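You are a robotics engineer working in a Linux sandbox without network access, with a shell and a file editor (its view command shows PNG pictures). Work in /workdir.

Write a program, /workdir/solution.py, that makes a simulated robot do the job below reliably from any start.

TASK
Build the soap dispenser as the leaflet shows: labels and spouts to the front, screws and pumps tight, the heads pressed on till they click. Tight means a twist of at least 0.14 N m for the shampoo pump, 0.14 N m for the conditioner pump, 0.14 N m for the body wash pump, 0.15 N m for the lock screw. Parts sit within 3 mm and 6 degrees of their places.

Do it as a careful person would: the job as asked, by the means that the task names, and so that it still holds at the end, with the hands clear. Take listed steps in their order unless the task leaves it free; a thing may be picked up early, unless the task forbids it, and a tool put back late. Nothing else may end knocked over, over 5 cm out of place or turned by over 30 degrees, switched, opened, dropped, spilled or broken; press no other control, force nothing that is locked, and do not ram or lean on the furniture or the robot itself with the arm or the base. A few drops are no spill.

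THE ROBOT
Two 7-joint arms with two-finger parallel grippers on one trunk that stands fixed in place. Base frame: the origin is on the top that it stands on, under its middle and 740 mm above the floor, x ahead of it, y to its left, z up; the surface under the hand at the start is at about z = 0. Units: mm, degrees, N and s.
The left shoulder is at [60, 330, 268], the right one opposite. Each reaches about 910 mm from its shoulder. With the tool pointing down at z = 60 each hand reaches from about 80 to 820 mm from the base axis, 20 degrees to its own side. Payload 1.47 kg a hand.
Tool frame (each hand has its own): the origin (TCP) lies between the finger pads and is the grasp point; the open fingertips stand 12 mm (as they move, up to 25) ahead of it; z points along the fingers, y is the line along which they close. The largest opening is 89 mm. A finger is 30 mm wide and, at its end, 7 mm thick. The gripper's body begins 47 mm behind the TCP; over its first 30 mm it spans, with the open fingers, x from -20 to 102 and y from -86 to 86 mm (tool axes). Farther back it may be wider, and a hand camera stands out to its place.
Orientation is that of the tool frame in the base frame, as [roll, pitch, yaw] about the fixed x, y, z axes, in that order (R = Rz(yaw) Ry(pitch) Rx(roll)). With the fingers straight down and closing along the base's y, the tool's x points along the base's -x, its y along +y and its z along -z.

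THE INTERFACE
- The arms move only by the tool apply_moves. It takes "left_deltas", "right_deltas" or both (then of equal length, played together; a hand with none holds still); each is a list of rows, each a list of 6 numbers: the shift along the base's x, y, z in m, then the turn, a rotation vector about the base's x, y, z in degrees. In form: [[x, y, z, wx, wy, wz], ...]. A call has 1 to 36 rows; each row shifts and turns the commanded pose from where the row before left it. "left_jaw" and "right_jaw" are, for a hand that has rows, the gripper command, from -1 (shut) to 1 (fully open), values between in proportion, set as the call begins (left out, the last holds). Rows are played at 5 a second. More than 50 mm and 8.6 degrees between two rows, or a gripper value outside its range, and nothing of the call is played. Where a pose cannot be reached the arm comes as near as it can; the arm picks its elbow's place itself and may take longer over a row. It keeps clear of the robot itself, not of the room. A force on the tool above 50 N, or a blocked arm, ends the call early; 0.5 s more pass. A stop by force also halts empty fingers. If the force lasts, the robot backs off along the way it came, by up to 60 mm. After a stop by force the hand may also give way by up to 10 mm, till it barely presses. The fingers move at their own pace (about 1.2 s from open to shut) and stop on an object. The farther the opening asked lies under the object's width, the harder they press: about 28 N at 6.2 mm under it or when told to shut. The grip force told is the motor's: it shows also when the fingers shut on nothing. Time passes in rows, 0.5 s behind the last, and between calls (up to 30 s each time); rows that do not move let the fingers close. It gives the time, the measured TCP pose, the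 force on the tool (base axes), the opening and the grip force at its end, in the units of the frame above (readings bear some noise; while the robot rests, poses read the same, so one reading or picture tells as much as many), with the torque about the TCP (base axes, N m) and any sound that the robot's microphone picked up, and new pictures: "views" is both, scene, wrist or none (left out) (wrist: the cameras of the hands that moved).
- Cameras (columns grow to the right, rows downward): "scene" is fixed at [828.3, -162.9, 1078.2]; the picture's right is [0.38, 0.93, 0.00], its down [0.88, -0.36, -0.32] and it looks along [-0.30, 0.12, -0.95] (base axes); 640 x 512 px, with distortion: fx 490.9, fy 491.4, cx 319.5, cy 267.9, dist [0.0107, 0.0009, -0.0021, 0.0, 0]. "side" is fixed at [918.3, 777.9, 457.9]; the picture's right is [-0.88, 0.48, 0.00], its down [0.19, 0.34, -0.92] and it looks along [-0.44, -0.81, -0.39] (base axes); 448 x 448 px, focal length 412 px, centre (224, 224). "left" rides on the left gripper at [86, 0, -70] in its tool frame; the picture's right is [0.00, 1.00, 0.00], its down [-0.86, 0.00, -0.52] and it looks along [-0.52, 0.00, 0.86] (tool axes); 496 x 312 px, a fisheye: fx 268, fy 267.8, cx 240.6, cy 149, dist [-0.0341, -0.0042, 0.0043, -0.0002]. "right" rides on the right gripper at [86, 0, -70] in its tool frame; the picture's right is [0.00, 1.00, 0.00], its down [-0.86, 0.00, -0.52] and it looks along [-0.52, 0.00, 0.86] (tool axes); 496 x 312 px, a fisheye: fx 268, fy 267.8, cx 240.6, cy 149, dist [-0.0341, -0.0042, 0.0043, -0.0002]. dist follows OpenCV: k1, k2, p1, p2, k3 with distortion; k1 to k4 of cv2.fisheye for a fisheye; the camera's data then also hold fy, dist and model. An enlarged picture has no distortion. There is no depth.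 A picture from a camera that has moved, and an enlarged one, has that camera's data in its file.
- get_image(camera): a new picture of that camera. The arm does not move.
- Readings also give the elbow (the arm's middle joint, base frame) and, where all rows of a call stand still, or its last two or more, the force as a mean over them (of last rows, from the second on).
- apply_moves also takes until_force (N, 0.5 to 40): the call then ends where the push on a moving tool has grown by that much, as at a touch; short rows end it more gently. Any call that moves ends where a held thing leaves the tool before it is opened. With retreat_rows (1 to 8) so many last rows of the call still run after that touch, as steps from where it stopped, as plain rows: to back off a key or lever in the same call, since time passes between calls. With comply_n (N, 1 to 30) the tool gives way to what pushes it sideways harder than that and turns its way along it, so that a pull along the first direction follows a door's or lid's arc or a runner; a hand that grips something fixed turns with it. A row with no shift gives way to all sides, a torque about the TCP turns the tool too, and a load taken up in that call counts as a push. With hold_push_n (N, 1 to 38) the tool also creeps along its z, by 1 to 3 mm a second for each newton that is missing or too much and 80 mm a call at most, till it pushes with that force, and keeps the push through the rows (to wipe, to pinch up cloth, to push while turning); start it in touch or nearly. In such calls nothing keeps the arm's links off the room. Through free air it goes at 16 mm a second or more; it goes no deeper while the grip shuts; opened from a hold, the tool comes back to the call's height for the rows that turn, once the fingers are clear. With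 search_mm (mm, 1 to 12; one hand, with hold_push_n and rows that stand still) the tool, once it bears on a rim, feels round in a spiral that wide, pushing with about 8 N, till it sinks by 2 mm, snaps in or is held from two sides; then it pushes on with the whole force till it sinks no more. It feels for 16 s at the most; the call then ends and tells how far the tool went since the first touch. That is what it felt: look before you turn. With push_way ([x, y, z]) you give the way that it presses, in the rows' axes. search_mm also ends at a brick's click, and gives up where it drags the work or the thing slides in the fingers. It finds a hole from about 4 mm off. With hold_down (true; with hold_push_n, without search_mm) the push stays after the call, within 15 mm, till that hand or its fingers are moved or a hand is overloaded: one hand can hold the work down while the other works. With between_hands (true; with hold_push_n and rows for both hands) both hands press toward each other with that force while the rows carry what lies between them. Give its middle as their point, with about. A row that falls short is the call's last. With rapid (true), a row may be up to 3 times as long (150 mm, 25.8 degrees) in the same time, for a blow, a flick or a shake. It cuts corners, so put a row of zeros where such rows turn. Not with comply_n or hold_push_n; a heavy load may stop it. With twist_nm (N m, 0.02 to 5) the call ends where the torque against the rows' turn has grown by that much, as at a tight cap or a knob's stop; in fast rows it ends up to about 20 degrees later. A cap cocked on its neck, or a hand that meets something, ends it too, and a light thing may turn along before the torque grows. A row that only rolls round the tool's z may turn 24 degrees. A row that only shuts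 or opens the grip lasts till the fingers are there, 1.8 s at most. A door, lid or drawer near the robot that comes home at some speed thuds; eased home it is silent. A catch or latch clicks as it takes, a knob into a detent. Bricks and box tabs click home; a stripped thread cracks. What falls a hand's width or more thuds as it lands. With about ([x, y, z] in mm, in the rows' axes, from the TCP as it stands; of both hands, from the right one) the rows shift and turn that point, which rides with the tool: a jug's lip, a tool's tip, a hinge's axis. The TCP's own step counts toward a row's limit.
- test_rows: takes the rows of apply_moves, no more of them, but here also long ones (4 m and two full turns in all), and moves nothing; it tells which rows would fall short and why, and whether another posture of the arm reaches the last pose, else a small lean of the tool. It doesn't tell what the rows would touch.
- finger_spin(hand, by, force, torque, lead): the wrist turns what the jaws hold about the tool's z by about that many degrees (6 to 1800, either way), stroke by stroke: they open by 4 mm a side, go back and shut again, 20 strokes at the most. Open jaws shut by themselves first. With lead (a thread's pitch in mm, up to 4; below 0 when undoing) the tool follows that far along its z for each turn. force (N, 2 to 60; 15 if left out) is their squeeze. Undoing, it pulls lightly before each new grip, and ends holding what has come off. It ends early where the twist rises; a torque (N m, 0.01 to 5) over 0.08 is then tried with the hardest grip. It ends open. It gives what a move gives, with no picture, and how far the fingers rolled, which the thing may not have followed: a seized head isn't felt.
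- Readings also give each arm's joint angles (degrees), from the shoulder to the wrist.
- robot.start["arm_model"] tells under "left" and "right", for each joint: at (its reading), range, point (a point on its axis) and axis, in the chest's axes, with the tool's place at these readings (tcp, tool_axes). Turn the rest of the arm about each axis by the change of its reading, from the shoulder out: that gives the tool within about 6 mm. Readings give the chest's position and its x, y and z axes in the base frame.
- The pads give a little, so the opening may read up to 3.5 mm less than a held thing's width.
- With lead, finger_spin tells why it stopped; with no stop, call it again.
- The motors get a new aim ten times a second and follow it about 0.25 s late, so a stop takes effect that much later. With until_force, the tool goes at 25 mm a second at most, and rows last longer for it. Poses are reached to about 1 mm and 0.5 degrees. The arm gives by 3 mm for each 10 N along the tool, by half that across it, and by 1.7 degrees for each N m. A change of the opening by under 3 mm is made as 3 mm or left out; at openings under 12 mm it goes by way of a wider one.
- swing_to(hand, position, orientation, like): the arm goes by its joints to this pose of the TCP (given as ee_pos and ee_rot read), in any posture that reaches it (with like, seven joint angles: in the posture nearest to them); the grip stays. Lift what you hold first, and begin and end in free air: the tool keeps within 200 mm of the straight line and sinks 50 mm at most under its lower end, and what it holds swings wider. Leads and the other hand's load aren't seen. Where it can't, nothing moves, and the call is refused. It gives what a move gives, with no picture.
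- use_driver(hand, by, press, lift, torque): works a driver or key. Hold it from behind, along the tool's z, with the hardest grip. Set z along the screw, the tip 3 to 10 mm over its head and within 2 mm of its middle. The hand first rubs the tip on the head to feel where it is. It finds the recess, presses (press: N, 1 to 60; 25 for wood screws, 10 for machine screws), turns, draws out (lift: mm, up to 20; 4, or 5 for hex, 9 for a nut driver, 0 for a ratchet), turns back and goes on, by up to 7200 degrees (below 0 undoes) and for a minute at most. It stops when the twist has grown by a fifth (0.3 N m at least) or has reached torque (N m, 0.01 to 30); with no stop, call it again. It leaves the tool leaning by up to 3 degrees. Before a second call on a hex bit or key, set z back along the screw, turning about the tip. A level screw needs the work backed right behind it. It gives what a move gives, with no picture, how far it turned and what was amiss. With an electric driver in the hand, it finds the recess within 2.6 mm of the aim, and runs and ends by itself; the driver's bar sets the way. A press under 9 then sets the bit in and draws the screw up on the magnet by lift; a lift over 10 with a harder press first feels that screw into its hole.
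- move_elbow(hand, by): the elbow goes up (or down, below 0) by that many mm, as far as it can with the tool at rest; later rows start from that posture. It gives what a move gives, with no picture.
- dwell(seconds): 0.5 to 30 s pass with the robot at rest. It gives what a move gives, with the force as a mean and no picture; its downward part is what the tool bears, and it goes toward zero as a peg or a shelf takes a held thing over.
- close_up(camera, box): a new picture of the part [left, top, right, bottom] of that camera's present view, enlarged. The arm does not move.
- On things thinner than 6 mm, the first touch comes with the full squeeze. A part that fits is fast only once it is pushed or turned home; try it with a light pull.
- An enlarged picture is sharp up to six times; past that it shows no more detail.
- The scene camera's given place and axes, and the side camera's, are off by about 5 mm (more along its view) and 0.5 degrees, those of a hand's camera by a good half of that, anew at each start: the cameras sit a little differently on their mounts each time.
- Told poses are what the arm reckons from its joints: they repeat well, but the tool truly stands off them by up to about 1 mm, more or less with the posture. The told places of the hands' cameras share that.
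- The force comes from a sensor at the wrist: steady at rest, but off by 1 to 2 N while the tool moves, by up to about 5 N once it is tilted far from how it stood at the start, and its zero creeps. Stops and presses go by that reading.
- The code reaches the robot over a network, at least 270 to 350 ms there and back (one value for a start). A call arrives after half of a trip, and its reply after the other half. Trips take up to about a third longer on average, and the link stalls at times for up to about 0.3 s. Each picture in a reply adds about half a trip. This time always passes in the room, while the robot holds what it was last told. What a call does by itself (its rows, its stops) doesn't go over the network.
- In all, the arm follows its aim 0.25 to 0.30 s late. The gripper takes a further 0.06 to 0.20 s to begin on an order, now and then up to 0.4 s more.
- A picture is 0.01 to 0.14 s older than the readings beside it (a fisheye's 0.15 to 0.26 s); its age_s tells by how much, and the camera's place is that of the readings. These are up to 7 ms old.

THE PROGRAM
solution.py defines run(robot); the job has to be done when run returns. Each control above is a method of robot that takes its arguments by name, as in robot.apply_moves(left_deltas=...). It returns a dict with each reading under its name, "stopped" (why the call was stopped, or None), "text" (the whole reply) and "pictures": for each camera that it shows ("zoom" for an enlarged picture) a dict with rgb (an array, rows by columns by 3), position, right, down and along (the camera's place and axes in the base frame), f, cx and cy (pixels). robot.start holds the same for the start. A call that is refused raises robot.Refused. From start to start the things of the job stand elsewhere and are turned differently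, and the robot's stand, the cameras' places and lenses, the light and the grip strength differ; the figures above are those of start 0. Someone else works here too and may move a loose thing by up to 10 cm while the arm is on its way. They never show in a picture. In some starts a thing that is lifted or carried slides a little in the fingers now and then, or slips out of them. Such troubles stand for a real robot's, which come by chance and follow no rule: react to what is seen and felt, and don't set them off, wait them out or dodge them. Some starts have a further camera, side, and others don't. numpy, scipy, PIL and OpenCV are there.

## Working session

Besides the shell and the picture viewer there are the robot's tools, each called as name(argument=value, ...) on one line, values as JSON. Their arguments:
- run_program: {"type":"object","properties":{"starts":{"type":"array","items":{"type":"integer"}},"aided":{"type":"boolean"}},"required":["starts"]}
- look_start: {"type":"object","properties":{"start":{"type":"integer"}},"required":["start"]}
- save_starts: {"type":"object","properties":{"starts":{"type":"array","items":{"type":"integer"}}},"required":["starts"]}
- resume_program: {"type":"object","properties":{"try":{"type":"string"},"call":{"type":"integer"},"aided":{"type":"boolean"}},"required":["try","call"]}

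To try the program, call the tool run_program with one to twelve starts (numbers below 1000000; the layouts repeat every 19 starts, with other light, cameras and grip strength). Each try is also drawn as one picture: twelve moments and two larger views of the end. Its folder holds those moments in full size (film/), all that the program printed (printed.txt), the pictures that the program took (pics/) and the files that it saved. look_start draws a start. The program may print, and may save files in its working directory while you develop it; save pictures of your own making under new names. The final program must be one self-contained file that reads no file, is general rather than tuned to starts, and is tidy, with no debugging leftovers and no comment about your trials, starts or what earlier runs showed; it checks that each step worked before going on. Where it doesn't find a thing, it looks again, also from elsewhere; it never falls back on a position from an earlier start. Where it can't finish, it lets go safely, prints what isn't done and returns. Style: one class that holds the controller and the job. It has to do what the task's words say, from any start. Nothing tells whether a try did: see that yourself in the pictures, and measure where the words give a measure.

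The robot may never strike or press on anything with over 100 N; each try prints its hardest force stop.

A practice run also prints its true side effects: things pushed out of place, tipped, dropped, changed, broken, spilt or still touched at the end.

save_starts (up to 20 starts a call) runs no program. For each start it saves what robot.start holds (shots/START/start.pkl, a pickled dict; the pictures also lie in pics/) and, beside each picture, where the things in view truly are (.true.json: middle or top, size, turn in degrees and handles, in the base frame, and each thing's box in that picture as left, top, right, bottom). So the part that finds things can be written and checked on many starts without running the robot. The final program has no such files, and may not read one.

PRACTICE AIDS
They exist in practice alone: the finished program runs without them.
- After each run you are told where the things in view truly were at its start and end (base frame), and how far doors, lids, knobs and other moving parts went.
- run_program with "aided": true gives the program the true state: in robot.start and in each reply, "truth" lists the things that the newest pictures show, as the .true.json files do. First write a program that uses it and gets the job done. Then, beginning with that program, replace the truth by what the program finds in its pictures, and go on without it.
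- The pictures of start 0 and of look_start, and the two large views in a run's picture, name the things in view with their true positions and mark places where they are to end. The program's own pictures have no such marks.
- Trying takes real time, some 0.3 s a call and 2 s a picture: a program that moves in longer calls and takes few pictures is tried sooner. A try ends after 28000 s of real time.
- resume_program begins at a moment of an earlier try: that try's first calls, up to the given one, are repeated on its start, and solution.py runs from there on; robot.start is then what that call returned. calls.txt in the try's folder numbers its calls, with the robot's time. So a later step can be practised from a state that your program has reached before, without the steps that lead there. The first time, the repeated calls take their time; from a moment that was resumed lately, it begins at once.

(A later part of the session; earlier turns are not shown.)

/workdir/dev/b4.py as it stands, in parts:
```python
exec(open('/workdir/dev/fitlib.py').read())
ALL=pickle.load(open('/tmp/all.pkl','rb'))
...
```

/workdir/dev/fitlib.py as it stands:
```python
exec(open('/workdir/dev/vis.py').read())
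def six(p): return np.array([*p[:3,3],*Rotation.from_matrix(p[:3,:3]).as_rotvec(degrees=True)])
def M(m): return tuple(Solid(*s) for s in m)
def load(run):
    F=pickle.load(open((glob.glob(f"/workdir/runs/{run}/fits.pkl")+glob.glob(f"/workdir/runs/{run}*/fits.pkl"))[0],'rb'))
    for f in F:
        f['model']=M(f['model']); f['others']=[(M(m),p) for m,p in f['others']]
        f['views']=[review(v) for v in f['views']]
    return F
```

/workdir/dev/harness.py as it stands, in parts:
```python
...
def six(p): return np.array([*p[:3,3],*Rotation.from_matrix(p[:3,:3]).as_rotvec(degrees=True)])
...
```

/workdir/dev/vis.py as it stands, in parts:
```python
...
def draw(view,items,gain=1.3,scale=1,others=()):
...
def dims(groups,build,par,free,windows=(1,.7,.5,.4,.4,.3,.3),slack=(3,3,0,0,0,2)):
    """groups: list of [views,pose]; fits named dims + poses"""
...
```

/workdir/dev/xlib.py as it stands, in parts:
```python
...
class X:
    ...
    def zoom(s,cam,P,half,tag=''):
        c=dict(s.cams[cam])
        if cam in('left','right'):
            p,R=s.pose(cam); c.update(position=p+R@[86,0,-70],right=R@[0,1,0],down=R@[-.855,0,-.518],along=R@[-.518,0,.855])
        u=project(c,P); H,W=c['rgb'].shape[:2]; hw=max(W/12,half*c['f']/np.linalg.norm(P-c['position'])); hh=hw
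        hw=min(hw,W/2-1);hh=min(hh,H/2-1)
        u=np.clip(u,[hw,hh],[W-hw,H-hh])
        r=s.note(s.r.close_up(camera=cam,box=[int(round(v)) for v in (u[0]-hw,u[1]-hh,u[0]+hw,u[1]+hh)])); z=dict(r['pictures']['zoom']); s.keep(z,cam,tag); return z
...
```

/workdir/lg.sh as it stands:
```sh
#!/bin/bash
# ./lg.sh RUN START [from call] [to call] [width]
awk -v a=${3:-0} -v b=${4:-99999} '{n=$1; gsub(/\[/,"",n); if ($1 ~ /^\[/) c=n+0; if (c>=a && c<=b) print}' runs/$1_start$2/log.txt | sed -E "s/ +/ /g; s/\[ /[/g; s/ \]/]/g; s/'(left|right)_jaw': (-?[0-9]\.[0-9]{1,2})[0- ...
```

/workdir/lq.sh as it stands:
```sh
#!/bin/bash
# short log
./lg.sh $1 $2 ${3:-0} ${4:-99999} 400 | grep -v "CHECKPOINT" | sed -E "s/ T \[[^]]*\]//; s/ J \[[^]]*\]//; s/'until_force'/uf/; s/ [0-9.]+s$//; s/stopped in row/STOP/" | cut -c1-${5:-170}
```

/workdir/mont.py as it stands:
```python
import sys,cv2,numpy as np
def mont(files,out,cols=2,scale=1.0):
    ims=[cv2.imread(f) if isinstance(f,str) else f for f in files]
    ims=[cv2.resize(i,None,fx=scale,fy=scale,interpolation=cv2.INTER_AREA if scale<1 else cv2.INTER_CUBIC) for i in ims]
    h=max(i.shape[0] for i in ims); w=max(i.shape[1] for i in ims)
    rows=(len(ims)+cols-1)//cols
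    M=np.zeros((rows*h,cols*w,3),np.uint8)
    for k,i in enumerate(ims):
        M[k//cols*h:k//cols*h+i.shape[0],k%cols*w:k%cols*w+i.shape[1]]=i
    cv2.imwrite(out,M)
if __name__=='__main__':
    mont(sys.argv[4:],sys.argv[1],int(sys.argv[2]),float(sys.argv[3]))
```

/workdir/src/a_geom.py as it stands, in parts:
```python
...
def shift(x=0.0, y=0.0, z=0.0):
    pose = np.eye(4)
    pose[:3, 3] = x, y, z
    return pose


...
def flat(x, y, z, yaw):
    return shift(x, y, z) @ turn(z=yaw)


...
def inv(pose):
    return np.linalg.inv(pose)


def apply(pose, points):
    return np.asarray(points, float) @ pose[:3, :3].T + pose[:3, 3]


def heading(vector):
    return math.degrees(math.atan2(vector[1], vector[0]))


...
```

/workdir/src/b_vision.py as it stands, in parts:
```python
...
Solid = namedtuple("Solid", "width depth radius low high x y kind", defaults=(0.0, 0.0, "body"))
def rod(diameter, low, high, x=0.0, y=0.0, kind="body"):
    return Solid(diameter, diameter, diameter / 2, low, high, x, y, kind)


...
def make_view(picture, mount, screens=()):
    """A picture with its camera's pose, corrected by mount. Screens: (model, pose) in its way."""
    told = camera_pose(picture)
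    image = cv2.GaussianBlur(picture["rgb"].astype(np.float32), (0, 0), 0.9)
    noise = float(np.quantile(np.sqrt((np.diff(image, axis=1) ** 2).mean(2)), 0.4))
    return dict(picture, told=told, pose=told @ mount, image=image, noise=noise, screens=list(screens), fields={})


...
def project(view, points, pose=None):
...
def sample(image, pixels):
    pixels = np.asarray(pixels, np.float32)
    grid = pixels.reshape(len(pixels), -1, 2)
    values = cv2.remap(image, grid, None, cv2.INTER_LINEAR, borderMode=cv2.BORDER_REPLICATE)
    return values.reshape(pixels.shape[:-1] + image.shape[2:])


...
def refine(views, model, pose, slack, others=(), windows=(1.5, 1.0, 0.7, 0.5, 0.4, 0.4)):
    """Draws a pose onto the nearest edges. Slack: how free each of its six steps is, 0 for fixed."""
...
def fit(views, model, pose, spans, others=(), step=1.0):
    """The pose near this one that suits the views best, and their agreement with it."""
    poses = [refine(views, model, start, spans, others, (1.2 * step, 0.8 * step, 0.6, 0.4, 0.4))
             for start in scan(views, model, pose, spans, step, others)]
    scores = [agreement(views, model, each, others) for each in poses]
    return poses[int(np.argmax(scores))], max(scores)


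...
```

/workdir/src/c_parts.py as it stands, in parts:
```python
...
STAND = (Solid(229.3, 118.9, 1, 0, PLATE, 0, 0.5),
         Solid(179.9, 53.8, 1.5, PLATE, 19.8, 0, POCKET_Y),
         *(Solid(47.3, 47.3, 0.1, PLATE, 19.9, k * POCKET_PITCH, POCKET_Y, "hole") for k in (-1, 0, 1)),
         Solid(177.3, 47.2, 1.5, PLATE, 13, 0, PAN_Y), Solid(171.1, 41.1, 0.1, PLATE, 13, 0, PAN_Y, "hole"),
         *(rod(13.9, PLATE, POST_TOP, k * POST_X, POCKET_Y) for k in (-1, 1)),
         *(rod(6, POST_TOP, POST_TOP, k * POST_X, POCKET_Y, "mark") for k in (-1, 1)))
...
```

```bash
cd /workdir; cat > dev/truth.py <<'E'
import json,glob,numpy as np
def truth(s):
    T={}
    for f in sorted(glob.glob(f'/workdir/shots/{s}/pics/*.true.json')):
        for t in json.load(open(f))['things']:
            n=t['name']
            if n=='lock screw':
                if t['centre'] not in [x['centre'] for x in T.setdefault(n,[])]: T[n].append(t)
            else: T[n]=t
    return T
E
python3 - <<'E'
exec(open('dev/truth.py').read())
np.set_printoptions(suppress=True,precision=0,linewidth=200)
for s in range(19):
    T=truth(s)
    P=np.array([T[c+' pump']['centre'][:2] for c in('shampoo','conditioner','body wash')]); o=P.mean(0)
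    d=P[P[:,1].argmax()]-P[P[:,1].argmin()]; a=np.arctan2(d[1],d[0]); R=np.array([[np.cos(a),np.sin(a)],[-np.sin(a),np.cos(a)]])
    f=lambda t:R@(np.array(t['centre'][:2])-o)+[0,105]
    print(s,'rack',o,round(np.degrees(a)),'tray',f(T['pump tray']) if 'pump tray' in T else '', 'grid',f(T['drip grid']),T['drip grid']['yaw'],'heads',*[(*f(T[c+' pump head']).round().astype(int).tolist(),int(T[c+' pump head']['yaw'])) for c in('shampoo','conditioner','body wash')],'scr',*[(*f(t).round().astype(int).tolist(),int(t['centre'][2]),t['tilt'],int(t['yaw'])) for t in T['lock screw']])
print()
for s in range(19):
    T=truth(s)
    P=np.array([T[c+' flask']['centre'][:2] for c in('shampoo','conditioner','body wash')]); o=P.mean(0)
    d=P[P[:,1].argmax()]-P[P[:,1].argmin()]; a=np.arctan2(d[1],d[0]); R=np.array([[np.cos(a),np.sin(a)],[-np.sin(a),np.cos(a)]])
    f=lambda t:R@(np.array(t['centre'][:2])-o)
    L=T.get('soap dispenser leaflet')
    print(s,'flasks',o,round(np.degrees(a)),[int(T[c+' flask']['yaw']) for c in('shampoo','conditioner','body wash')],'yoke',f(T['bottle yoke']),T['bottle yoke']['yaw'],'pan',f(T['drip pan']),T['drip pan']['yaw'],'stand',T['dispenser stand']['centre'][:2],T['dispenser stand']['yaw'],'leaf',L and (L['centre'],L['yaw']))
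E
```

```text
0 rack [392. 298.] 93 tray [-1.  0.] grid [-40. -54.] 93.0 heads (64, 20, -175) (-85, 13, 93) (-25, 12, 93) scr (42, -108, 16, 0, 93) (-2, -108, 16, 0, 93)
1 rack [394. 303.] 88 tray [-0. -0.] grid [-40. -54.] 88.0 heads (34, 12, 88) (-86, 13, 88) (-26, 13, 88) scr (42, -108, 16, 0, 88) (-2, -108, 16, 0, 88)
2 rack [378. 306.] 92 tray  grid [-40. -53.] 91.0 heads (35, 13, 91) (-85, 13, 91) (-25, 12, 91) scr (41, -109, 16, 0, 91) (-5, -124, 8, 82, -35)
3 rack [379. 311.] 89 tray [-0. -0.] grid [-39. -54.] 89.0 heads (36, 13, 89) (-84, 12, 89) (-24, 13, 89) scr (43, -107, 16, 0, 89) (30, -159, 4, 82, 127)
4 rack [375. 363.] 88 tray [-0. -0.] grid [-39. -55.] 88.0 heads (35, 12, 88) (-85, 12, 88) (-25, 12, 88) scr (43, -108, 16, 0, 88) (-1, -108, 16, 0, 88)
5 rack [387. 306.] 85 tray [0. 0.] grid [-39. -54.] 86.0 heads (36, 12, 86) (-85, 13, 86) (-25, 12, 86) scr (42, -108, 16, 0, 86) (-2, -108, 16, 0, 86)
6 rack [425. 305.] 87 tray  grid [-41. -53.] 87.0 heads (35, 13, 87) (-85, 13, 87) (-28, 23, -123) scr (41, -108, 16, 0, 87) (2, -123, 16, 0, 61)
7 rack [392. 312.] 86 tray [ 0. -0.] grid [-40. -54.] 86.0 heads (35, 13, 86) (-85, 13, 86) (-21, 5, 139) scr (42, -108, 16, 0, 86) (-2, -108, 16, 0, 86)
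8 rack [382. 354.] 90 tray  grid [-41. -54.] 90.0 heads (34, 12, 90) (-86, 13, 90) (-26, 13, 90) scr (41, -108, 16, 0, 90) (-3, -91, 8, 82, 45)
9 rack [437. 347.] 93 tray  grid [-39. -55.] 93.0 heads (36, 12, 93) (-84, 12, 93) (-31, 12, 151) scr (43, -108, 16, 0, 93) (-2, -108, 16, 0, 93)
10 rack [419. 209.] 91 tray  grid [-39. -54.] 91.0 heads (35, 12, 91) (-85, 12, 91) (-25, 13, 91) scr (40, -122, 16, 0, -171) (-2, -108, 16, 0, 91)
11 rack [427. 355.] 92 tray  grid [-41. -54.] 92.0 heads (35, 13, 92) (-85, 13, 92) (-25, 13, 92) scr (41, -109, 16, 0, 92) (-15, -123, 16, 0, -95)
12 rack [429. 301.] 89 tray  grid [-41. -54.] 89.0 heads (35, 13, 89) (-85, 13, 89) (-25, 13, 89) scr (35, -122, 16, 0, -177) (-3, -108, 16, 0, 89)
13 rack [420. 365.] 90 tray  grid [-40. -54.] 90.0 heads (35, 12, 90) (-104, 0, 26) (-25, 12, 90) scr (42, -108, 16, 0, 90) (-2, -108, 16, 0, 90)
14 rack [320. 265.] 90 tray [0. 0.] grid [-40. -54.] 90.0 heads (35, 12, 90) (-85, 12, 90) (-25, 12, 90) scr (29, -91, 8, 82, -139)
15 rack [443. 199.] 93 tray  grid [-40. -54.] 93.0 heads (35, 13, 93) (-85, 12, 93) (-44, 24, -74) scr (43, -108, 16, 0, 93) (-23, -99, 8, 82, -67)
16 rack [420. 365.] 90 tray  grid [-40. -54.] 90.0 heads (35, 12, 90) (-85, 12, 90) (-25, 21, 165) scr (42, -108, 16, 0, 90) (-2, -108, 16, 0, 90)
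17 rack [426. 404.] 86 tray  grid [-39. -54.] 87.0 heads (31, -1, 143) (-84, 12, 87) (-24, 12, 87) scr (43, -108, 16, 0, 87) (-1, -108, 16, 0, 87)
18 rack [425. 203.] 93 tray  grid [-39. -54.] 93.0 heads (36, 13, 93) (-84, 12, 93) (-24, 12, 93) scr (44, -108, 16, 0, 93) (1, -126, 8, 82, -143)

0 flasks [ 397. -335.] 83 [83, 83, 83] yoke [  0. -95.] 83.0 pan [   0. -170.] 83.0 stand [496.0, 10.0] 102.0 leaf None
1 flasks [ 398. -309.] 90 [89, 89, 89] yoke [ -0. -95.] 89.0 pan [  -1. -170.] 89.0 stand [492.0, 5.0] 111.0 leaf None
2 flasks [ 403. -325.] 93 [92, 92, 92] yoke [ -0. -95.] 92.0 pan [  -1. -170.] 92.0 stand [488.0, -3.0] 22.0 leaf ([206.0, -5.0, 133.0], 84.0)
3 flasks [ 387. -305.] 90 [90, 90, 90] yoke [  0. -95.] 90.0 pan [   0. -170.] 90.0 stand [449.0, 70.0] 9.0 leaf None
4 flasks [ 392. -263.] 94 [94, 94, 94] yoke [  0. -94.] 94.0 pan [   0. -169.] 94.0 stand [460.0, 23.0] 22.0 leaf None
5 flasks [ 394. -318.] 83 [83, 83, 83] yoke [  0. -96.] 83.0 pan [  -0. -170.] 83.0 stand [478.0, -14.0] -83.0 leaf None
6 flasks [ 442. -327.] 85 [85, 85, 85] yoke [ -0. -95.] 85.0 pan [  -0. -170.] 85.0 stand [537.0, -1.0] 110.0 leaf ([256.0, -18.0, 133.0], 90.0)
7 flasks [ 401. -320.] 95 [95, 95, 95] yoke [  0. -95.] 95.0 pan [   0. -170.] 95.0 stand [503.0, -38.0] -155.0 leaf None
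8 flasks [ 381. -275.] 89 [89, 89, 89] yoke [  0. -95.] 89.0 pan [  -0. -170.] 89.0 stand [484.0, 55.0] 145.0 leaf ([210.0, 50.0, 133.0], 90.0)
9 flasks [ 456. -269.] 92 [92, 92, 92] yoke [ -0. -95.] 92.0 pan [  -1. -170.] 92.0 stand [561.0, 32.0] 153.0 leaf ([263.0, 83.0, 133.0], 86.0)
10 flasks [ 452. -416.] 92 [93, 93, 93] yoke [  1. -95.] 93.0 pan [   1. -170.] 93.0 stand [557.0, -82.0] -82.0 leaf ([255.0, -68.0, 133.0], 91.0)
11 flasks [ 445. -265.] 90 [90, 90, 90] yoke [  0. -95.] 90.0 pan [   0. -170.] 90.0 stand [539.0, 96.0] -17.0 leaf ([262.0, 128.0, 133.0], 93.0)
12 flasks [ 449. -317.] 92 [92, 92, 92] yoke [  0. -95.] 92.0 pan [   0. -170.] 92.0 stand [528.0, 6.0] -34.0 leaf ([259.0, 23.0, 133.0], 94.0)
13 flasks [ 451. -270.] 95 [95, 95, 95] yoke [  0. -94.] 95.0 pan [   0. -170.] 95.0 stand [551.0, 50.0] -37.0 leaf ([264.0, 69.0, 133.0], 91.0)
14 flasks [ 349. -358.] 87 [87, 87, 87] yoke [  0. -95.] 87.0 pan [   0. -170.] 87.0 stand [423.0, -34.0] 29.0 leaf ([162.0, -19.0, 133.0], 91.0)
15 flasks [ 447. -404.] 93 [93, 93, 93] yoke [ -0. -95.] 93.0 pan [  -0. -170.] 93.0 stand [525.0, -105.0] 145.0 leaf ([265.0, -85.0, 133.0], 91.0)
16 flasks [ 436. -278.] 93 [93, 93, 93] yoke [  1. -95.] 93.0 pan [   0. -170.] 93.0 stand [536.0, 51.0] -105.0 leaf ([260.0, 50.0, 133.0], 90.0)
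17 flasks [ 450. -229.] 90 [90, 90, 90] yoke [  1. -95.] 90.0 pan [   0. -170.] 90.0 stand [537.0, 77.0] -111.0 leaf ([263.0, 39.0, 133.0], 92.0)
18 flasks [ 445. -415.] 90 [90, 90, 90] yoke [  0. -95.] 90.0 pan [   0. -170.] 90.0 stand [558.0, -124.0] 32.0 leaf ([254.0, -171.0, 133.0], 92.0)
```

```bash
cd /workdir; ls runs/004_start1 runs/004_start1/pics | head -80; python3 mont.py /tmp/a.png 2 1 runs/012_start25/pics/005_zoom.png runs/012_start25/pics/007_zoom.png runs/012_start0/pics/005_zoom.png runs/012_start0/pics/007_zoom.png
```

```text
runs/004_start1:
calls.txt
film
film.png
pics
pics.pkl
printed.txt
solution.py

runs/004_start1/pics:
000_left.json
000_left.png
000_right.json
000_right.png
000_scene.json
000_scene.png
000_side.json
000_side.png
003_right.json
003_right.png
005_zoom.json
005_zoom.png
006_zoom.json
006_zoom.png
007_zoom.json
007_zoom.png
008_zoom.json
008_zoom.png
012_right.json
012_right.png
013_zoom.json
013_zoom.png
014_zoom.json
014_zoom.png
015_zoom.json
015_zoom.png
016_zoom.json
016_zoom.png
020_right.json
020_right.png
021_zoom.json
021_zoom.png
022_zoom.json
022_zoom.png
024_right.json
024_right.png
025_zoom.json
025_zoom.png
026_zoom.json
026_zoom.png
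029_right.json
029_right.png
030_zoom.json
030_zoom.png
031_zoom.json
031_zoom.png
036_left.json
036_left.png
037_zoom.json
037_zoom.png
038_zoom.json
038_zoom.png
039_zoom.json
039_zoom.png
040_zoom.json
040_zoom.png
041_zoom.json
041_zoom.png
045_left.json
045_left.png
046_zoom.json
046_zoom.png
047_zoom.json
047_zoom.png
049_zoom.json
049_zoom.png
050_zoom.json
050_zoom.png
051_zoom.json
051_zoom.png[ WARN:0@0.034] global loadsave.cpp:275 findDecoder imread_('runs/012_start0/pics/005_zoom.png'): can't open/read file: check file path/integrity
Traceback (most recent call last):
  File "/workdir/mont.py", line 12, in <module>
    mont(sys.argv[4:],sys.argv[1],int(sys.argv[2]),float(sys.argv[3]))
    ~~~~^^^^^^^^^^^^^^^^^^^^^^^^^^^^^^^^^^^^^^^^^^^^^^^^^^^^^^^^^^^^^^
  File "/workdir/mont.py", line 4, in mont
    ims=[cv2.resize(i,None,fx=scale,fy=scale,interpolation=cv2.INTER_AREA if scale<1 else cv2.INTER_CUBIC) for i in ims]
         ~~~~~~~~~~^^^^^^^^^^^^^^^^^^^^^^^^^^^^^^^^^^^^^^^^^^^^^^^^^^^^^^^^^^^^^^^^^^^^^^^^^^^^^^^^^^^^^^^
cv2.error: OpenCV(4.12.0) /io/opencv/modules/imgproc/src/resize.cpp:4208: error: (-215:Assertion failed) !ssize.empty() in function 'resize'
```

```bash
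cd /workdir; ls runs/012_start0/pics | head -24 | tr '\n' ' '; ls runs/012_start25/pics | tr '\n' ' '; python3 mont.py /tmp/a.png 2 1 $(ls runs/012_start25/pics/*zoom.png | head -3) $(ls runs/012_start27/pics/*zoom.png | head -3)
```

```text
000_left.json 000_left.png 000_right.json 000_right.png 000_scene.json 000_scene.png 000_side.json 000_side.png 007_zoom.json 007_zoom.png 008_zoom.json 008_zoom.png 009_zoom.json 009_zoom.png 014_left.json 014_left.png 016_zoom.json 016_zoom.png 019_left.json 019_left.png 021_zoom.json 021_zoom.png 027_zoom.json 027_zoom.png 000_left.json 000_left.png 000_right.json 000_right.png 000_scene.json 000_scene.png 000_side.json 000_side.png 005_zoom.json 005_zoom.png 006_zoom.json 006_zoom.png 007_zoom.json 007_zoom.png 010_left.json 010_left.png 012_zoom.json 012_zoom.png 015_left.json 015_left.png 017_zoom.json 017_zoom.png 021_zoom.json 021_zoom.png 024_zoom.json 024_zoom.png 027_zoom.json 027_zoom.png 029_zoom.json 029_zoom.png 037_zoom.json 037_zoom.png 
```

View /tmp/a.png

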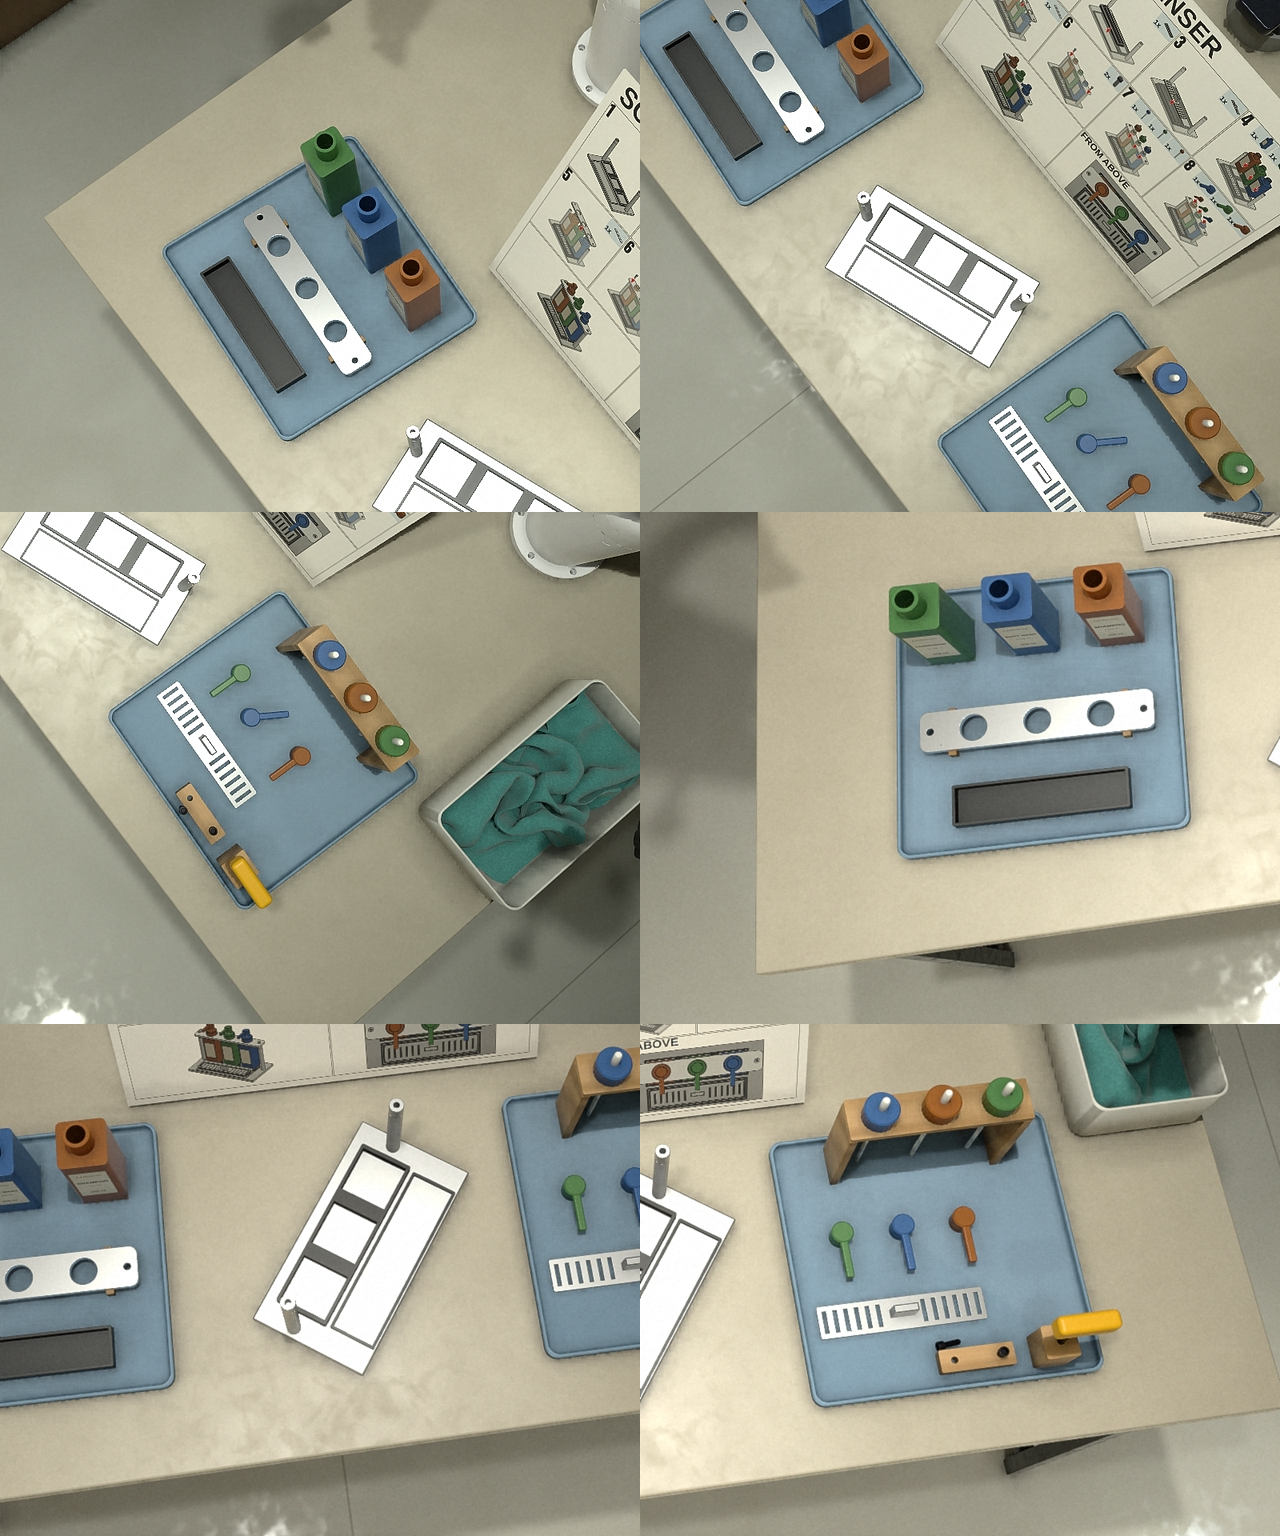

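```bash
cd /workdir; ./lq.sh 012 10 18 99 200 | grep -v "^.. fit[0-8] " | tail -22; grep -h "TEXT" runs/01[12]_*/log.txt | sed -E 's/^\[[0-9 ]+\] +//; s/[0-9]+(\.[0-9]+)?/N/g' | sort | uniq -c | sort -rn | cut -c1-420 | head -20
```

```text
18 TRUE body wash pump [421.0, 151.0, 81.0] 91.0 tilt 0
18 TRUE conditioner pump [419.0, 262.0, 81.0] 91.0 tilt 0
18 TRUE shampoo pump head [512.0, 243.0, 13.0] 91.0 tilt 0
18 TRUE conditioner pump head [514.0, 123.0, 13.0] 91.0 tilt 0
18 TRUE body wash pump head [513.0, 183.0, 13.0] 91.0 tilt 0
18 TRUE screw [([647.0, 248.0, 16.0], 0), ([633.0, 207.0, 16.0], 1)]
18 l 21 {jaw -1.0} t72 [420.2 196.3 174.2] y74 l0.3 F [-0.1 -0.7 1.1] gap 0.0 22.5 STOP 13 {'stops so far': '1, the hardest at 50 N'}
18 TEXT stops so far: 1, the hardest at 50 N / STOP 13 (left hand): the force on the tool passed its limit at 50 N (the readings are from after the stop); the commanded pose is now the measured one
18 Traceback (most recent call last):
 File "solution.py", line 985, in run
 try: f(robot)
 ~^^^^^^^
 File "solution.py", line 1040, in run
 p=S@flat(-60,-75,0,90)@shift(z=3+25)@downward(90); b.travel(h,shift(z=30)@p,0); b.reach(h,p)
 ~~~~~~~~^^^^^^^^^^^^^^^^^^^
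 File "solution.py", line 688, in travel
 self.reach(hand, *poses, goal, step=48, opening=opening)
 ~~~~~~~~~~^^^^^^^^^^^^^^^^^^^^^^^^^^^^^^^^^^^^^^^^^^^^^^
 File "solution.py", line 662, in reach
 raise Failed(f"the {hand} hand was stopped: {self.state['stopped']}")
<run_path>.Failed: the left hand was stopped: STOP 13 (left hand): the force on the tool passed its limit at 50 N (the readings are from after the stop); the commanded pose is now the measured one

      8 TEXT fingers rolled: N / strokes: N
      6 TEXT left hand out of reach, approached as far as the arm can: row N
      2 TEXT turned: N / stopped: the bit has found no recess
      2 TEXT the left tool went since the first touch: [-N, N, -N] / stopped in row N (left hand): it sank and bears again, or is held from two sides; the commanded pose is now the measured one
      1 TEXT turned: N
      1 TEXT stops so far: N, the hardest at N N / stopped in row N (right hand): the force on the tool passed its limit at N N (the readings are from after the stop); the commanded pose is now the measured one
      1 TEXT stops so far: N, the hardest at N N / stopped in row N (left hand): the force on the tool passed its limit at N N (the readings are from after the stop); the commanded pose is now the measured one
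      1 TEXT stopped in row N (left hand): the held thing left the tool; the commanded pose is now the measured one
      1 TEXT right hand out of reach, approached as far as the arm can: row N
      1 TEXT fingers rolled: N / strokes: N / stopped: the grip shut on nothing
      1 TEXT fingers rolled: N / strokes: N / stopped: it turns too hard, or the strokes slip, at about N N m
```

```bash
cd /workdir; grep -h -A1 "finger_spin\|use_driver" runs/01[12]_*/log.txt | sed -E 's/ +/ /g; s/ J \[[^]]*\]//' | cut -c1-420 | head -50
```

```text
[30 252] l finger_spin {'hand': 'left', 'by': 360, 'lead': 1.0, 'force': 15} t104 [548. 80.3 157.5] y-38 l2.2 F [-0.3 0.5 1. ] T [-0.05 0. 0.01] gap 0.0 21.9 the grip shut on n {'fingers rolled': 180.0, 'strokes': 2}
[30 252] TEXT fingers rolled: 180.0 / strokes: 2 / stopped: the grip shut on nothing
--
[32 441] l finger_spin {'hand': 'left', 'by': 1440, 'lead': 1.0, 'force': 15, 'torque': 0.18} t177 [549.1 81. 152.9] y94 l2.5 F [ 0. 0.4 -0.4] T [-0.07 0.01 0.01] gap 12.7 0.1 it turns too hard, {'fingers rolled': 522.0, 'strokes': 6}
[32 441] TEXT fingers rolled: 522.0 / strokes: 6 / stopped: it turns too hard, or the strokes slip, at about 0.09 N m
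--
[34 600] l finger_spin {'hand': 'left', 'by': 1440, 'lead': 1.0, 'force': 15, 'torque': 0.18} t238 [549. 81.2 150.5] y257 l2.5 F [ 0.1 0.2 -0.4] T [-0.03 0.01 0.01] gap 14.9 0.0 {'fingers rolled': 917.0, 'strokes': 7}
[34 600] TEXT fingers rolled: 917.0 / strokes: 7
--
[36 765] l finger_spin {'hand': 'left', 'by': 1440, 'lead': 1.0, 'force': 15, 'torque': 0.18} t302 [548.7 81.3 148.1] y147 l2.2 F [-0.1 0.4 -0.3] T [-0.07 -0.02 0. ] gap 15.9 0.2 {'fingers rolled': 1010.0, 'strokes': 7}
[36 765] TEXT fingers rolled: 1010.0 / strokes: 7
--
[45 555] l use_driver {'hand': 'left', 'by': 3000, 'press': 10, 'lift': 5, 'torque': 0.28} t193 [455.7 110. 250.6] y-25 l0.8 F [0. 0.3 0.4] T [-0.02 0.05 0. ] gap 18.0 27.8 the bit has found {'turned': 0.0}
[45 555] TEXT turned: 0.0 / stopped: the bit has found no recess
--
[58 568] l finger_spin {'hand': 'left', 'by': 180, 'lead': 3.0, 'force': 15, 'torque': 0.22} t212 [497.2 -59.2 163.3] y-39 l0.4 F [-0.3 -0.2 -0.3] T [ 0.02 -0.04 0. ] gap 48.9 0.0 {'fingers rolled': 180.0, 'strokes': 3}
[58 568] TEXT fingers rolled: 180.0 / strokes: 3
--
[60 615] l finger_spin {'hand': 'left', 'by': 180, 'lead': 3.0, 'force': 15, 'torque': 0.22} t231 [496.5 -59.5 162.1] y-39 l0.2 F [0.1 0. 0.3] T [0. 0. 0.] gap 48.9 0.0 {'fingers rolled': 180.0, 'strokes': 3}
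[60 615] TEXT fingers rolled: 180.0 / strokes: 3
--
[62 733] l finger_spin {'hand': 'left', 'by': 720, 'lead': 3.0, 'force': 15, 'torque': 0.22} t276 [496. -59.3 156.2] y140 l0.2 F [0.3 0.1 0.3] T [-0.03 0.04 0. ] gap 48.9 0.1 {'fingers rolled': 720.0, 'strokes': 5}
[62 733] TEXT fingers rolled: 720.0 / strokes: 5
--
[58 593] l finger_spin {'hand': 'left', 'by': 180, 'lead': 3.0, 'force': 15, 'torque': 0.22} t215 [388.4 78. 164.4] y-52 l0.6 F [ 0.3 -0.8 -0.4] T [ 0.12 0.05 -0.01] gap 49.7 0.0 {'fingers rolled': 180.0, 'strokes': 3}
[58 593] TEXT fingers rolled: 180.0 / strokes: 3
--
[60 647] l finger_spin {'hand': 'left', 'by': 180, 'lead': 3.0, 'force': 15, 'torque': 0.22} t235 [387.2 78.7 163.7] y-51 l1.0 F [ 0.2 -0.5 0. ] T [ 0.08 0.03 -0.02] gap 48.8 0.0 {'fingers rolled': 180.0, 'strokes': 3}
[60 647] TEXT fingers rolled: 180.0 / strokes: 3
--
[62 804] l finger_spin {'hand': 'left', 'by': 720, 'lead': 3.0, 'force': 15, 'torque': 0.22} t290 [385.1 77.4 160. ] y-52 l0.8 F [ 0.5 -0.3 0.1] T [ 0.06 0.07 -0.02] gap 48.8 0.1 {'fingers rolled': 720.0, 'strokes': 6}
[62 804] TEXT fingers rolled: 720.0 / strokes: 6
--
[43 570] l use_driver {'hand': 'left', 'by': 3000, 'press': 10, 'lift': 5, 'torque': 0.28} t190 [547.7 81.2 250.4] y182 l0.3 F [ 0.3 -0.1 -0.9] T [0.01 0.05 0.01] gap 18.1 27.6 {'turned': 461.0}
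[43 570] TEXT turned: 461.0
--
[46 755] l use_driver {'hand': 'left', 'by': 3000, 'press': 10, 'lift': 5, 'torque': 0.28} t255 [553.3 81.9 248.6] y28 l0.1 F [-0.1 0.1 0. ] T [-0.02 -0.02 0.01] gap 18.1 27.7 the bit has found {'turned': 0.0}
[46 755] TEXT turned: 0.0 / stopped: the bit has found no recess
```

```bash
cd /workdir; cat runs/012_start27/pics/005_zoom.json; echo; cat runs/012_start27/pics/000_scene.json; echo; cat dev/s2.py | head -50; python3 - <<'E'
import pickle,glob
for f in sorted(glob.glob('runs/00[45]_*/pics.pkl')):
    p,t=pickle.load(open(f,'rb')); print(f,len(p),type(p),list(p.keys())[:30] if isinstance(p,dict) else '')
E
```

```text
{"position": [791.6, 1.0, 1089.6], "right": [0.1344, 0.9909, 0.0], "down": [0.9528, -0.1293, -0.2747], "along": [-0.2722, 0.0369, -0.9615], "f": 512.2, "cx": 319.5, "cy": 267.9, "fy": 512.6, "dist": [0.0107, 0.0009, -0.0021, 0.0, 0], "model": "radial", "age_s": 0.042}
exec(open('/workdir/dev/vis.py').read())
ims=[]
for s in (2,3,6,10,11,14,15,17):
    P,T=pickle.load(open(f'runs/005_start{s}/pics.pkl','rb'))
    views=[make_view(p,np.eye(4)) for p in P[1:4]]
    g=T['drip grid']; G=flat(*g['centre'][:2],0,g['yaw'] if g['yaw']>0 else g['yaw']+180)
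    c=apply(G,[80,-50,0]); im,pl,seen=overhead(views,16,((c[0]-60,c[0]+70),(c[1]-90,c[1]+110)),.5)
    ims.append(im[...,::-1].astype(np.uint8))
    st=T['dispenser stand']; tint=table_tint(views,flat(*st['centre'][:2],0,st['yaw']))
    b=fit(views,BLOCK,G@flat(60,-52,4,0),(25,20,0,0,0,3),step=1.5); 
    print(s,tint,xyzw(b[0]),round(b[1],2),chroma(sample(views[2]['image'],project(views[2],apply(b[0],[[0,0,12],[8,3,12],[70,-15,20]])))).round(2).tolist())
mont(ims,'pics/a.jpg',4,1)
runs/004_start1/pics.pkl 46 <class 'list'> 
runs/005_start10/pics.pkl 5 <class 'list'> 
runs/005_start11/pics.pkl 5 <class 'list'> 
runs/005_start14/pics.pkl 5 <class 'list'> 
runs/005_start15/pics.pkl 5 <class 'list'> 
runs/005_start17/pics.pkl 5 <class 'list'> 
runs/005_start2/pics.pkl 5 <class 'list'> 
runs/005_start3/pics.pkl 5 <class 'list'> 
runs/005_start6/pics.pkl 5 <class 'list'> cat: runs/012_start27/pics/005_zoom.json: No such file or directory
```

```bash
cd /workdir; cat > dev/scenes.py <<'E'
exec(open('/workdir/dev/fitlib.py').read()); exec(open('/workdir/dev/truth.py').read())
import os
def pic(f):
    d=json.load(open(f)); d['rgb']=cv2.imread(f[:-5]+'.png')[...,::-1].copy(); return d
def scene_sets(pat='01[1-9]_*'):
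    out={}
    for s in (2,3,6,10,11,14,15,17):
        out[f'005_{s}']=(s,pickle.load(open(f'/workdir/runs/005_start{s}/pics.pkl','rb'))[0][1:4])
    for d in sorted(glob.glob('/workdir/runs/'+pat)):
        P=[pic(f) for f in sorted(glob.glob(d+'/pics/*zoom.json'))[:3]]
        if len(P)==3 and P[2]['rgb'].shape[1]==640: s=int(d.split('start')[1]); out[os.path.basename(d).replace('start','')]=(s%19,P)
    return out
def tray_truth(s):
    T=truth(s); r=[]
    for k,off in(('pump',105),('flask',95)):
        P=np.array([T[c+' '+k]['centre'][:2] for c in('shampoo','conditioner','body wash')]); o=P.mean(0)
        d=P[P[:,1].argmax()]-P[P[:,1].argmin()]; r.append(flat(*o,0,heading(d))@shift(0,-off))
    return r
def trued(s,P):
    """views with the scene camera corrected on the true stand"""
    V=[make_view(p,np.eye(4)) for p in P]; t=truth(s)['dispenser stand']; S=flat(*t['centre'][:2],0,t['yaw'])
    R,sc=fit(V,STAND,S,(22,22,0,0,0,3),step=2.5); R=refine(V,STAND,R,(2,2,5,0,0,1))
    for v in V: v['pose']=S@inv(R)@v['told']
    return V
E
cat > dev/b7.py <<'E'
exec(open('/workdir/dev/scenes.py').read())
D=scene_sets(); print(list(D))
ims=[]
for k in('012_27','012_25','005_14'):
    s,P=D[k]; V=trued(s,P); A,B=tray_truth(s)
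    for T,lv in((A,10),(B,10)):
        xs=np.arange(-160,160,.5); pl=np.stack(np.meshgrid(xs,-xs,[lv]),-1)[:,:,0]; W=apply(T,pl)
        v=V[2] if T is A else V[0]
        im=sample(v['image'],project(v,W))[...,::-1].astype(np.uint8).copy()
        for g in range(-150,151,50): cv2.circle(im,(2*(g+160),320),2,(0,0,255),-1); cv2.circle(im,(320,2*(g+160)),2,(0,0,255),-1)
        ims.append(im)
mont(ims[:4],'/tmp/a.png',2,1)
E
python3 dev/b7.py
```

```text
['005_2', '005_3', '005_6', '005_10', '005_11', '005_14', '005_15', '005_17', '011_4', '011_5', '012_0', '012_1', '012_10', '012_21', '012_25', '012_26', '012_27', '012_28', '012_3', '012_4', '012_5']
```

View /tmp/a.png

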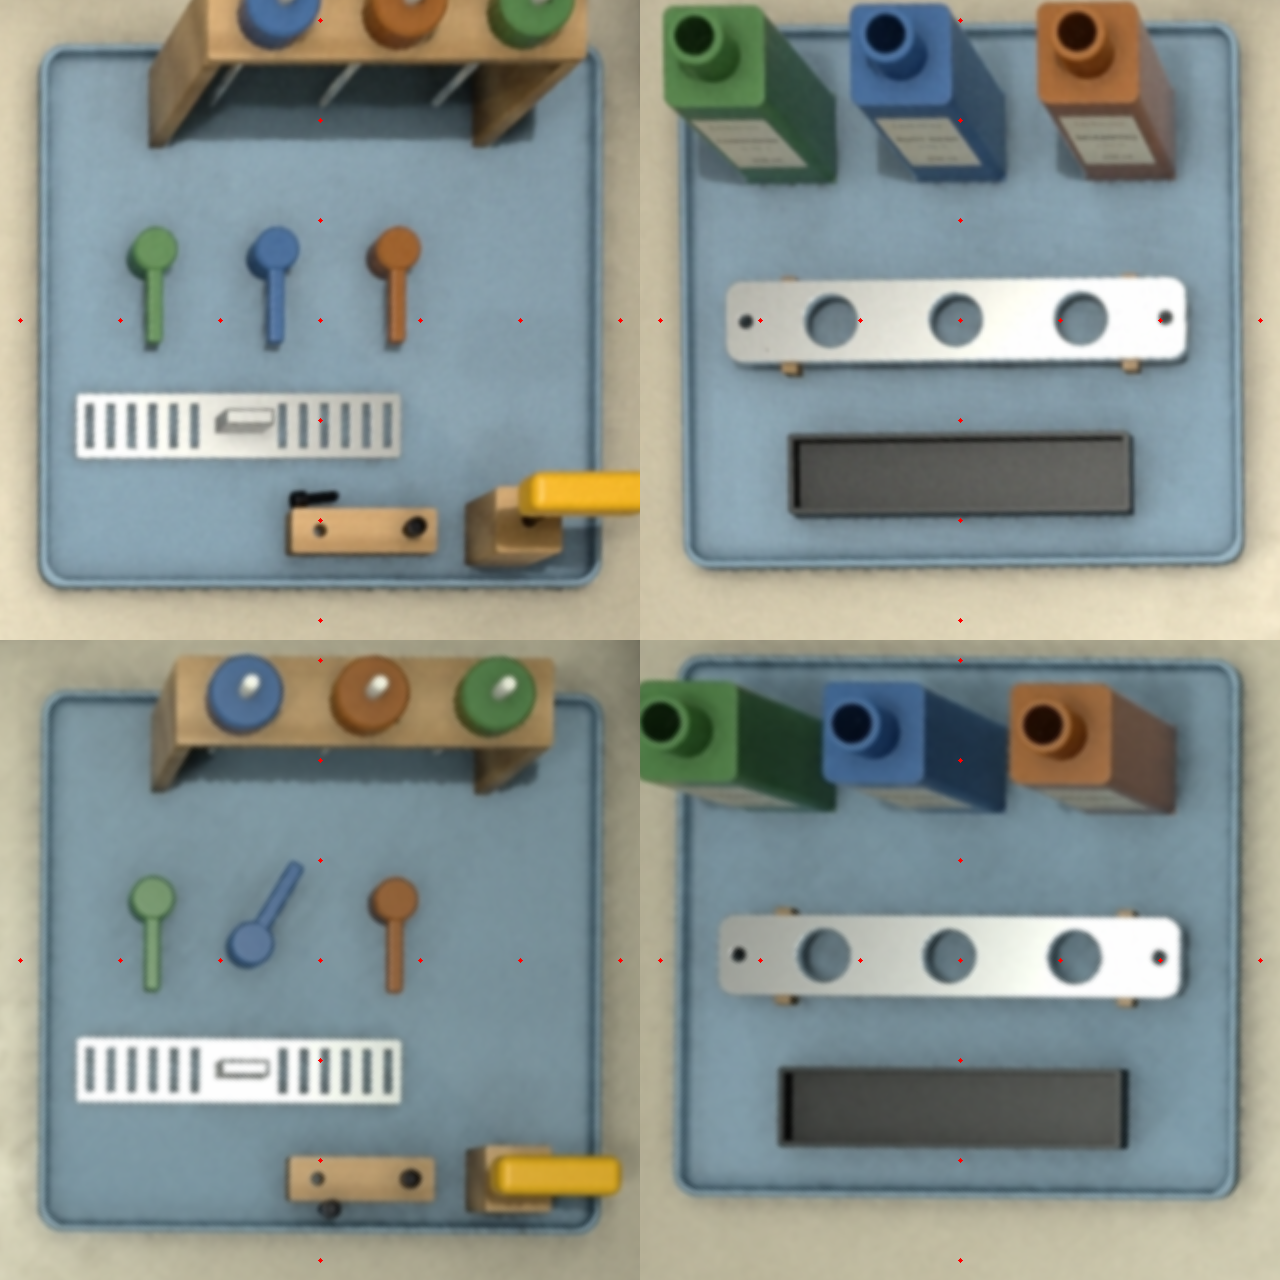

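```bash
cd /workdir; cat > dev/b8.py <<'E'
exec(open('/workdir/dev/scenes.py').read())
D=scene_sets()
def rim(W,Dp,w,h): return (Solid(W,Dp,10,0,h),Solid(W-2*w,Dp-2*w,10-w,4,h,0,0,'hole'))
def ptray(W,Dp,w,h,rw,rd,ry,rt,rz,lw,bx,by,bw,bd,bh,kx,kw,kh):
    return (*rim(W,Dp,w,h),Solid(rw,rd,1,rz-rt,rz,0,ry),*(Solid(lw,rd,1,4,rz-rt,k*(rw-lw)/2,ry) for k in(-1,1)),
      Solid(bw,bd,2,4,bh,bx,by),*(rod(6.6,bh,bh,bx+k*22,by,'mark') for k in(-1,1)),Solid(kw,kw,2,4,kh,kx,by))
par=dict(W=280,Dp=270,w=5,h=10.5,rw=172,rd=36,ry=105,rt=8,rz=116,lw=10,bx=20,by=-108,bw=72,bd=22,bh=16,kx=90,kw=30,kh=44)
G=[];H=[]
for k,(s,P) in D.items():
    V=trued(s,P); A,B=tray_truth(s)
    A,sc=fit(V[2:],ptray(**par),A,(6,6,0,0,0,1.5),step=1.5); A=refine(V[2:],ptray(**par),A,(2,2,5,0,0,1)); G.append([V[2:],A])
    m=(*rim(280,270,5,10.5),*(Solid(8,48,.5,4,14,k*85,-12) for k in(-1,1)))
    B2,sc2=fit(V[:1],m,B@shift(0,12),(6,6,0,0,0,1.5),step=1.5); print(k,round(sc,2),round(sc2,2),six(inv(B)@B2)[[0,1,5]],A[2,3].round(1))
dims(G,ptray,par,[k for k in par if k not in('by','bh')],slack=(2,2,4,0,0,1),windows=(1.5,1,1,.7,.7))
mont([draw(g[0][0],[(ptray(**par),g[1])]) for g in (G[15],G[16])],'/tmp/a.png',2,1)
E
python3 dev/b8.py
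```

```text
005_2 0.66 0.69 [-0.3  14.35  0.04] 3.3
005_3 0.64 0.61 [-0.62 15.98 -0.07] -2.2
005_6 0.62 0.66 [-0.26 17.57 -0.42] 4.0
005_10 0.65 0.69 [ 0.16 12.41  0.7 ] 4.4
005_11 0.64 0.65 [-1.13 17.74 -0.38] 1.7
005_14 0.61 0.6 [-0.25 13.68  0.25] -1.1
005_15 0.76 0.73 [-1.06 14.7  -0.14] 0.5
005_17 0.7 0.59 [ 1.52 13.37  0.09] -0.7
011_4 0.6 0.6 [-0.69 14.11  0.13] 0.9
011_5 0.66 0.77 [ 0.18 13.97  0.25] 3.1
012_0 0.67 0.67 [ 0.09 17.75 -0.05] 2.5
012_1 0.65 0.65 [-0.71 17.83 -0.65] 3.2
012_10 0.62 0.7 [ 0.14 12.48  0.72] 4.5
012_21 0.78 0.68 [-1.25 14.36  0.05] -0.3
012_25 0.65 0.69 [-2.33 16.71 -0.61] 2.1
012_26 0.58 0.69 [-1.02 13.97 -0.05] 1.6
012_27 0.64 0.64 [-0.59 13.14  0.65] 4.7
012_28 0.65 0.69 [ 0.13 15.36 -0.23] 4.6
012_3 0.63 0.67 [-0.53 16.13 -0.06] -2.6
012_4 0.6 0.59 [-0.69 14.11  0.13] 1.0
012_5 0.65 0.77 [ 0.17 13.98  0.26] 3.1
{'W': 280.1, 'Dp': 269.9, 'w': 5.07, 'h': 11.99, 'rw': 170.92, 'rd': 38.37, 'ry': 105.17, 'rt': 5.05, 'rz': 116.33, 'lw': 8.71, 'bx': 19.78, 'by': -108.0, 'bw': 71.73, 'bd': 21.93, 'bh': 16.0, 'kx': 89.85, 'kw': 31.7, 'kh': 43.34} rms px 0.43
```

```bash
cd /workdir; ls runs/006_start2/pics | grep png | tr '\n' ' '; cat runs/006_start2/printed.txt | head -30 | cut -c1-200; python3 mont.py /tmp/a.png 3 0.85 $(ls runs/006_start2/pics/*zoom.png | head -6)
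```

```text
000_left.png 000_right.png 000_scene.png 000_side.png 004_side.png 005_zoom.png 006_zoom.png 009_zoom.png 010_zoom.png 012_zoom.png 013_zoom.png  left t 14.1 [620.2, 379.9, 331.5] [-179.8, -0.1, 33.2] F [-0.3, 0.2, 0.4] T [-0.05, -0.05, -0.01] gap 18.0 0.1 J [28.6, 22.5, -44.5, 77.2, 15.3, 86.5, 18.6] 
 left t 17.8 [620.4, 380.1, 331.3] [-179.7, -0.1, 33.5] F [-0.1, -0.2, 0.0] T [0.02, -0.02, -0.01] gap 58.1 0.0 J [28.5, 22.5, -44.5, 77.1, 15.3, 86.5, 18.9] 
1 [620.9, 119.1, 16.5] 88.9 [-0.5, -0.7, 1.3] 30.5 stopped in row 23 (left hand): the force on the tool changed by as much as was asked; the commanded pose now lies on the row's line, as far along as 
0.5 [620.1, 120.8, 19.2] 67.1 [-0.1, 0.1, 0.8] 38.2 stopped in row 19 (left hand): the force on the tool changed by as much as was asked; the commanded pose now lies on the row's line, as far along as
0 [619.8, 119.8, 23.6] 44.0 [0.1, -0.2, 0.6] 44.8 stopped in row 14 (left hand): the force on the tool changed by as much as was asked; the commanded pose now lies on the row's line, as far along as t
-0.4 [619.9, 120.4, 25.2] 27.3 [-0.2, 0.0, 0.5] 50.6 stopped in row 12 (left hand): the force on the tool changed by as much as was asked; the commanded pose now lies on the row's line, as far along a
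-0.7 [619.9, 119.3, 25.0] 13.2 [-0.2, 0.1, 0.6] 57.0 stopped in row 12 (left hand): the force on the tool changed by as much as was asked; the commanded pose now lies on the row's line, as far along a
-1 [619.9, 120.1, 24.4] 0.0 [-0.5, 0.1, 0.6] 63.7 stopped in row 13 (left hand): the force on the tool changed by as much as was asked; the commanded pose now lies on the row's line, as far along as t
t: 63.7
left_ee_pos: [619.9, 120.1, 24.4]
left_ee_rot: [179.8, -0.4, 0.0]
left_wrist_force: [-0.5, 0.1, 0.6]
left_torque: [-0.01, -0.04, 0.01]
left_finger_gap: 0.0
left_gripper_force: 22.3
left_joint angles: [40.8, 42.2, -24.2, 95.8, 22.3, 46.4, 6.7]
left_elbow: [250.0, 193.8, 453.1]
right_ee_pos: [330.3, -539.5, 329.6]
right_ee_rot: [179.9, 0.1, -37.9]
right_wrist_force: [-0.4, -0.2, 0.4]
right_torque: [0.03, -0.06, 0.0]
right_finger_gap: 88.9
right_gripper_force: 0.0
right_joint angles: [2.7, -32.1, -30.3, 125.0, -15.8, 83.8, 16.1]
right_elbow: [-55.9, -362.2, 540.0]
left joints allow a turn about the tool's z of: [220.0, -190.0]
chest position: [0.0, 0.2, 268.2]
chest axes: [[1.0, 0.0, 0.0], [0.0, 1.0, 0.0], [0.0, 0.0, 1.0]]
stopped in row 13 (left hand): the force on the tool changed by as much as was asked; the commanded pose now lies on the row's line, as far along as the tool got
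 left t 65.2 [619.9, 120.1, 24.4] [179.8, -0.4, 0.0] F [-0.1, -0.2, 0.2] T [0.03, -0.02, 0.01] gap 0.0 21.7 J [40.8, 42.2, -24.2, 95.9, 22.4, 46.3, 6.7] 
```

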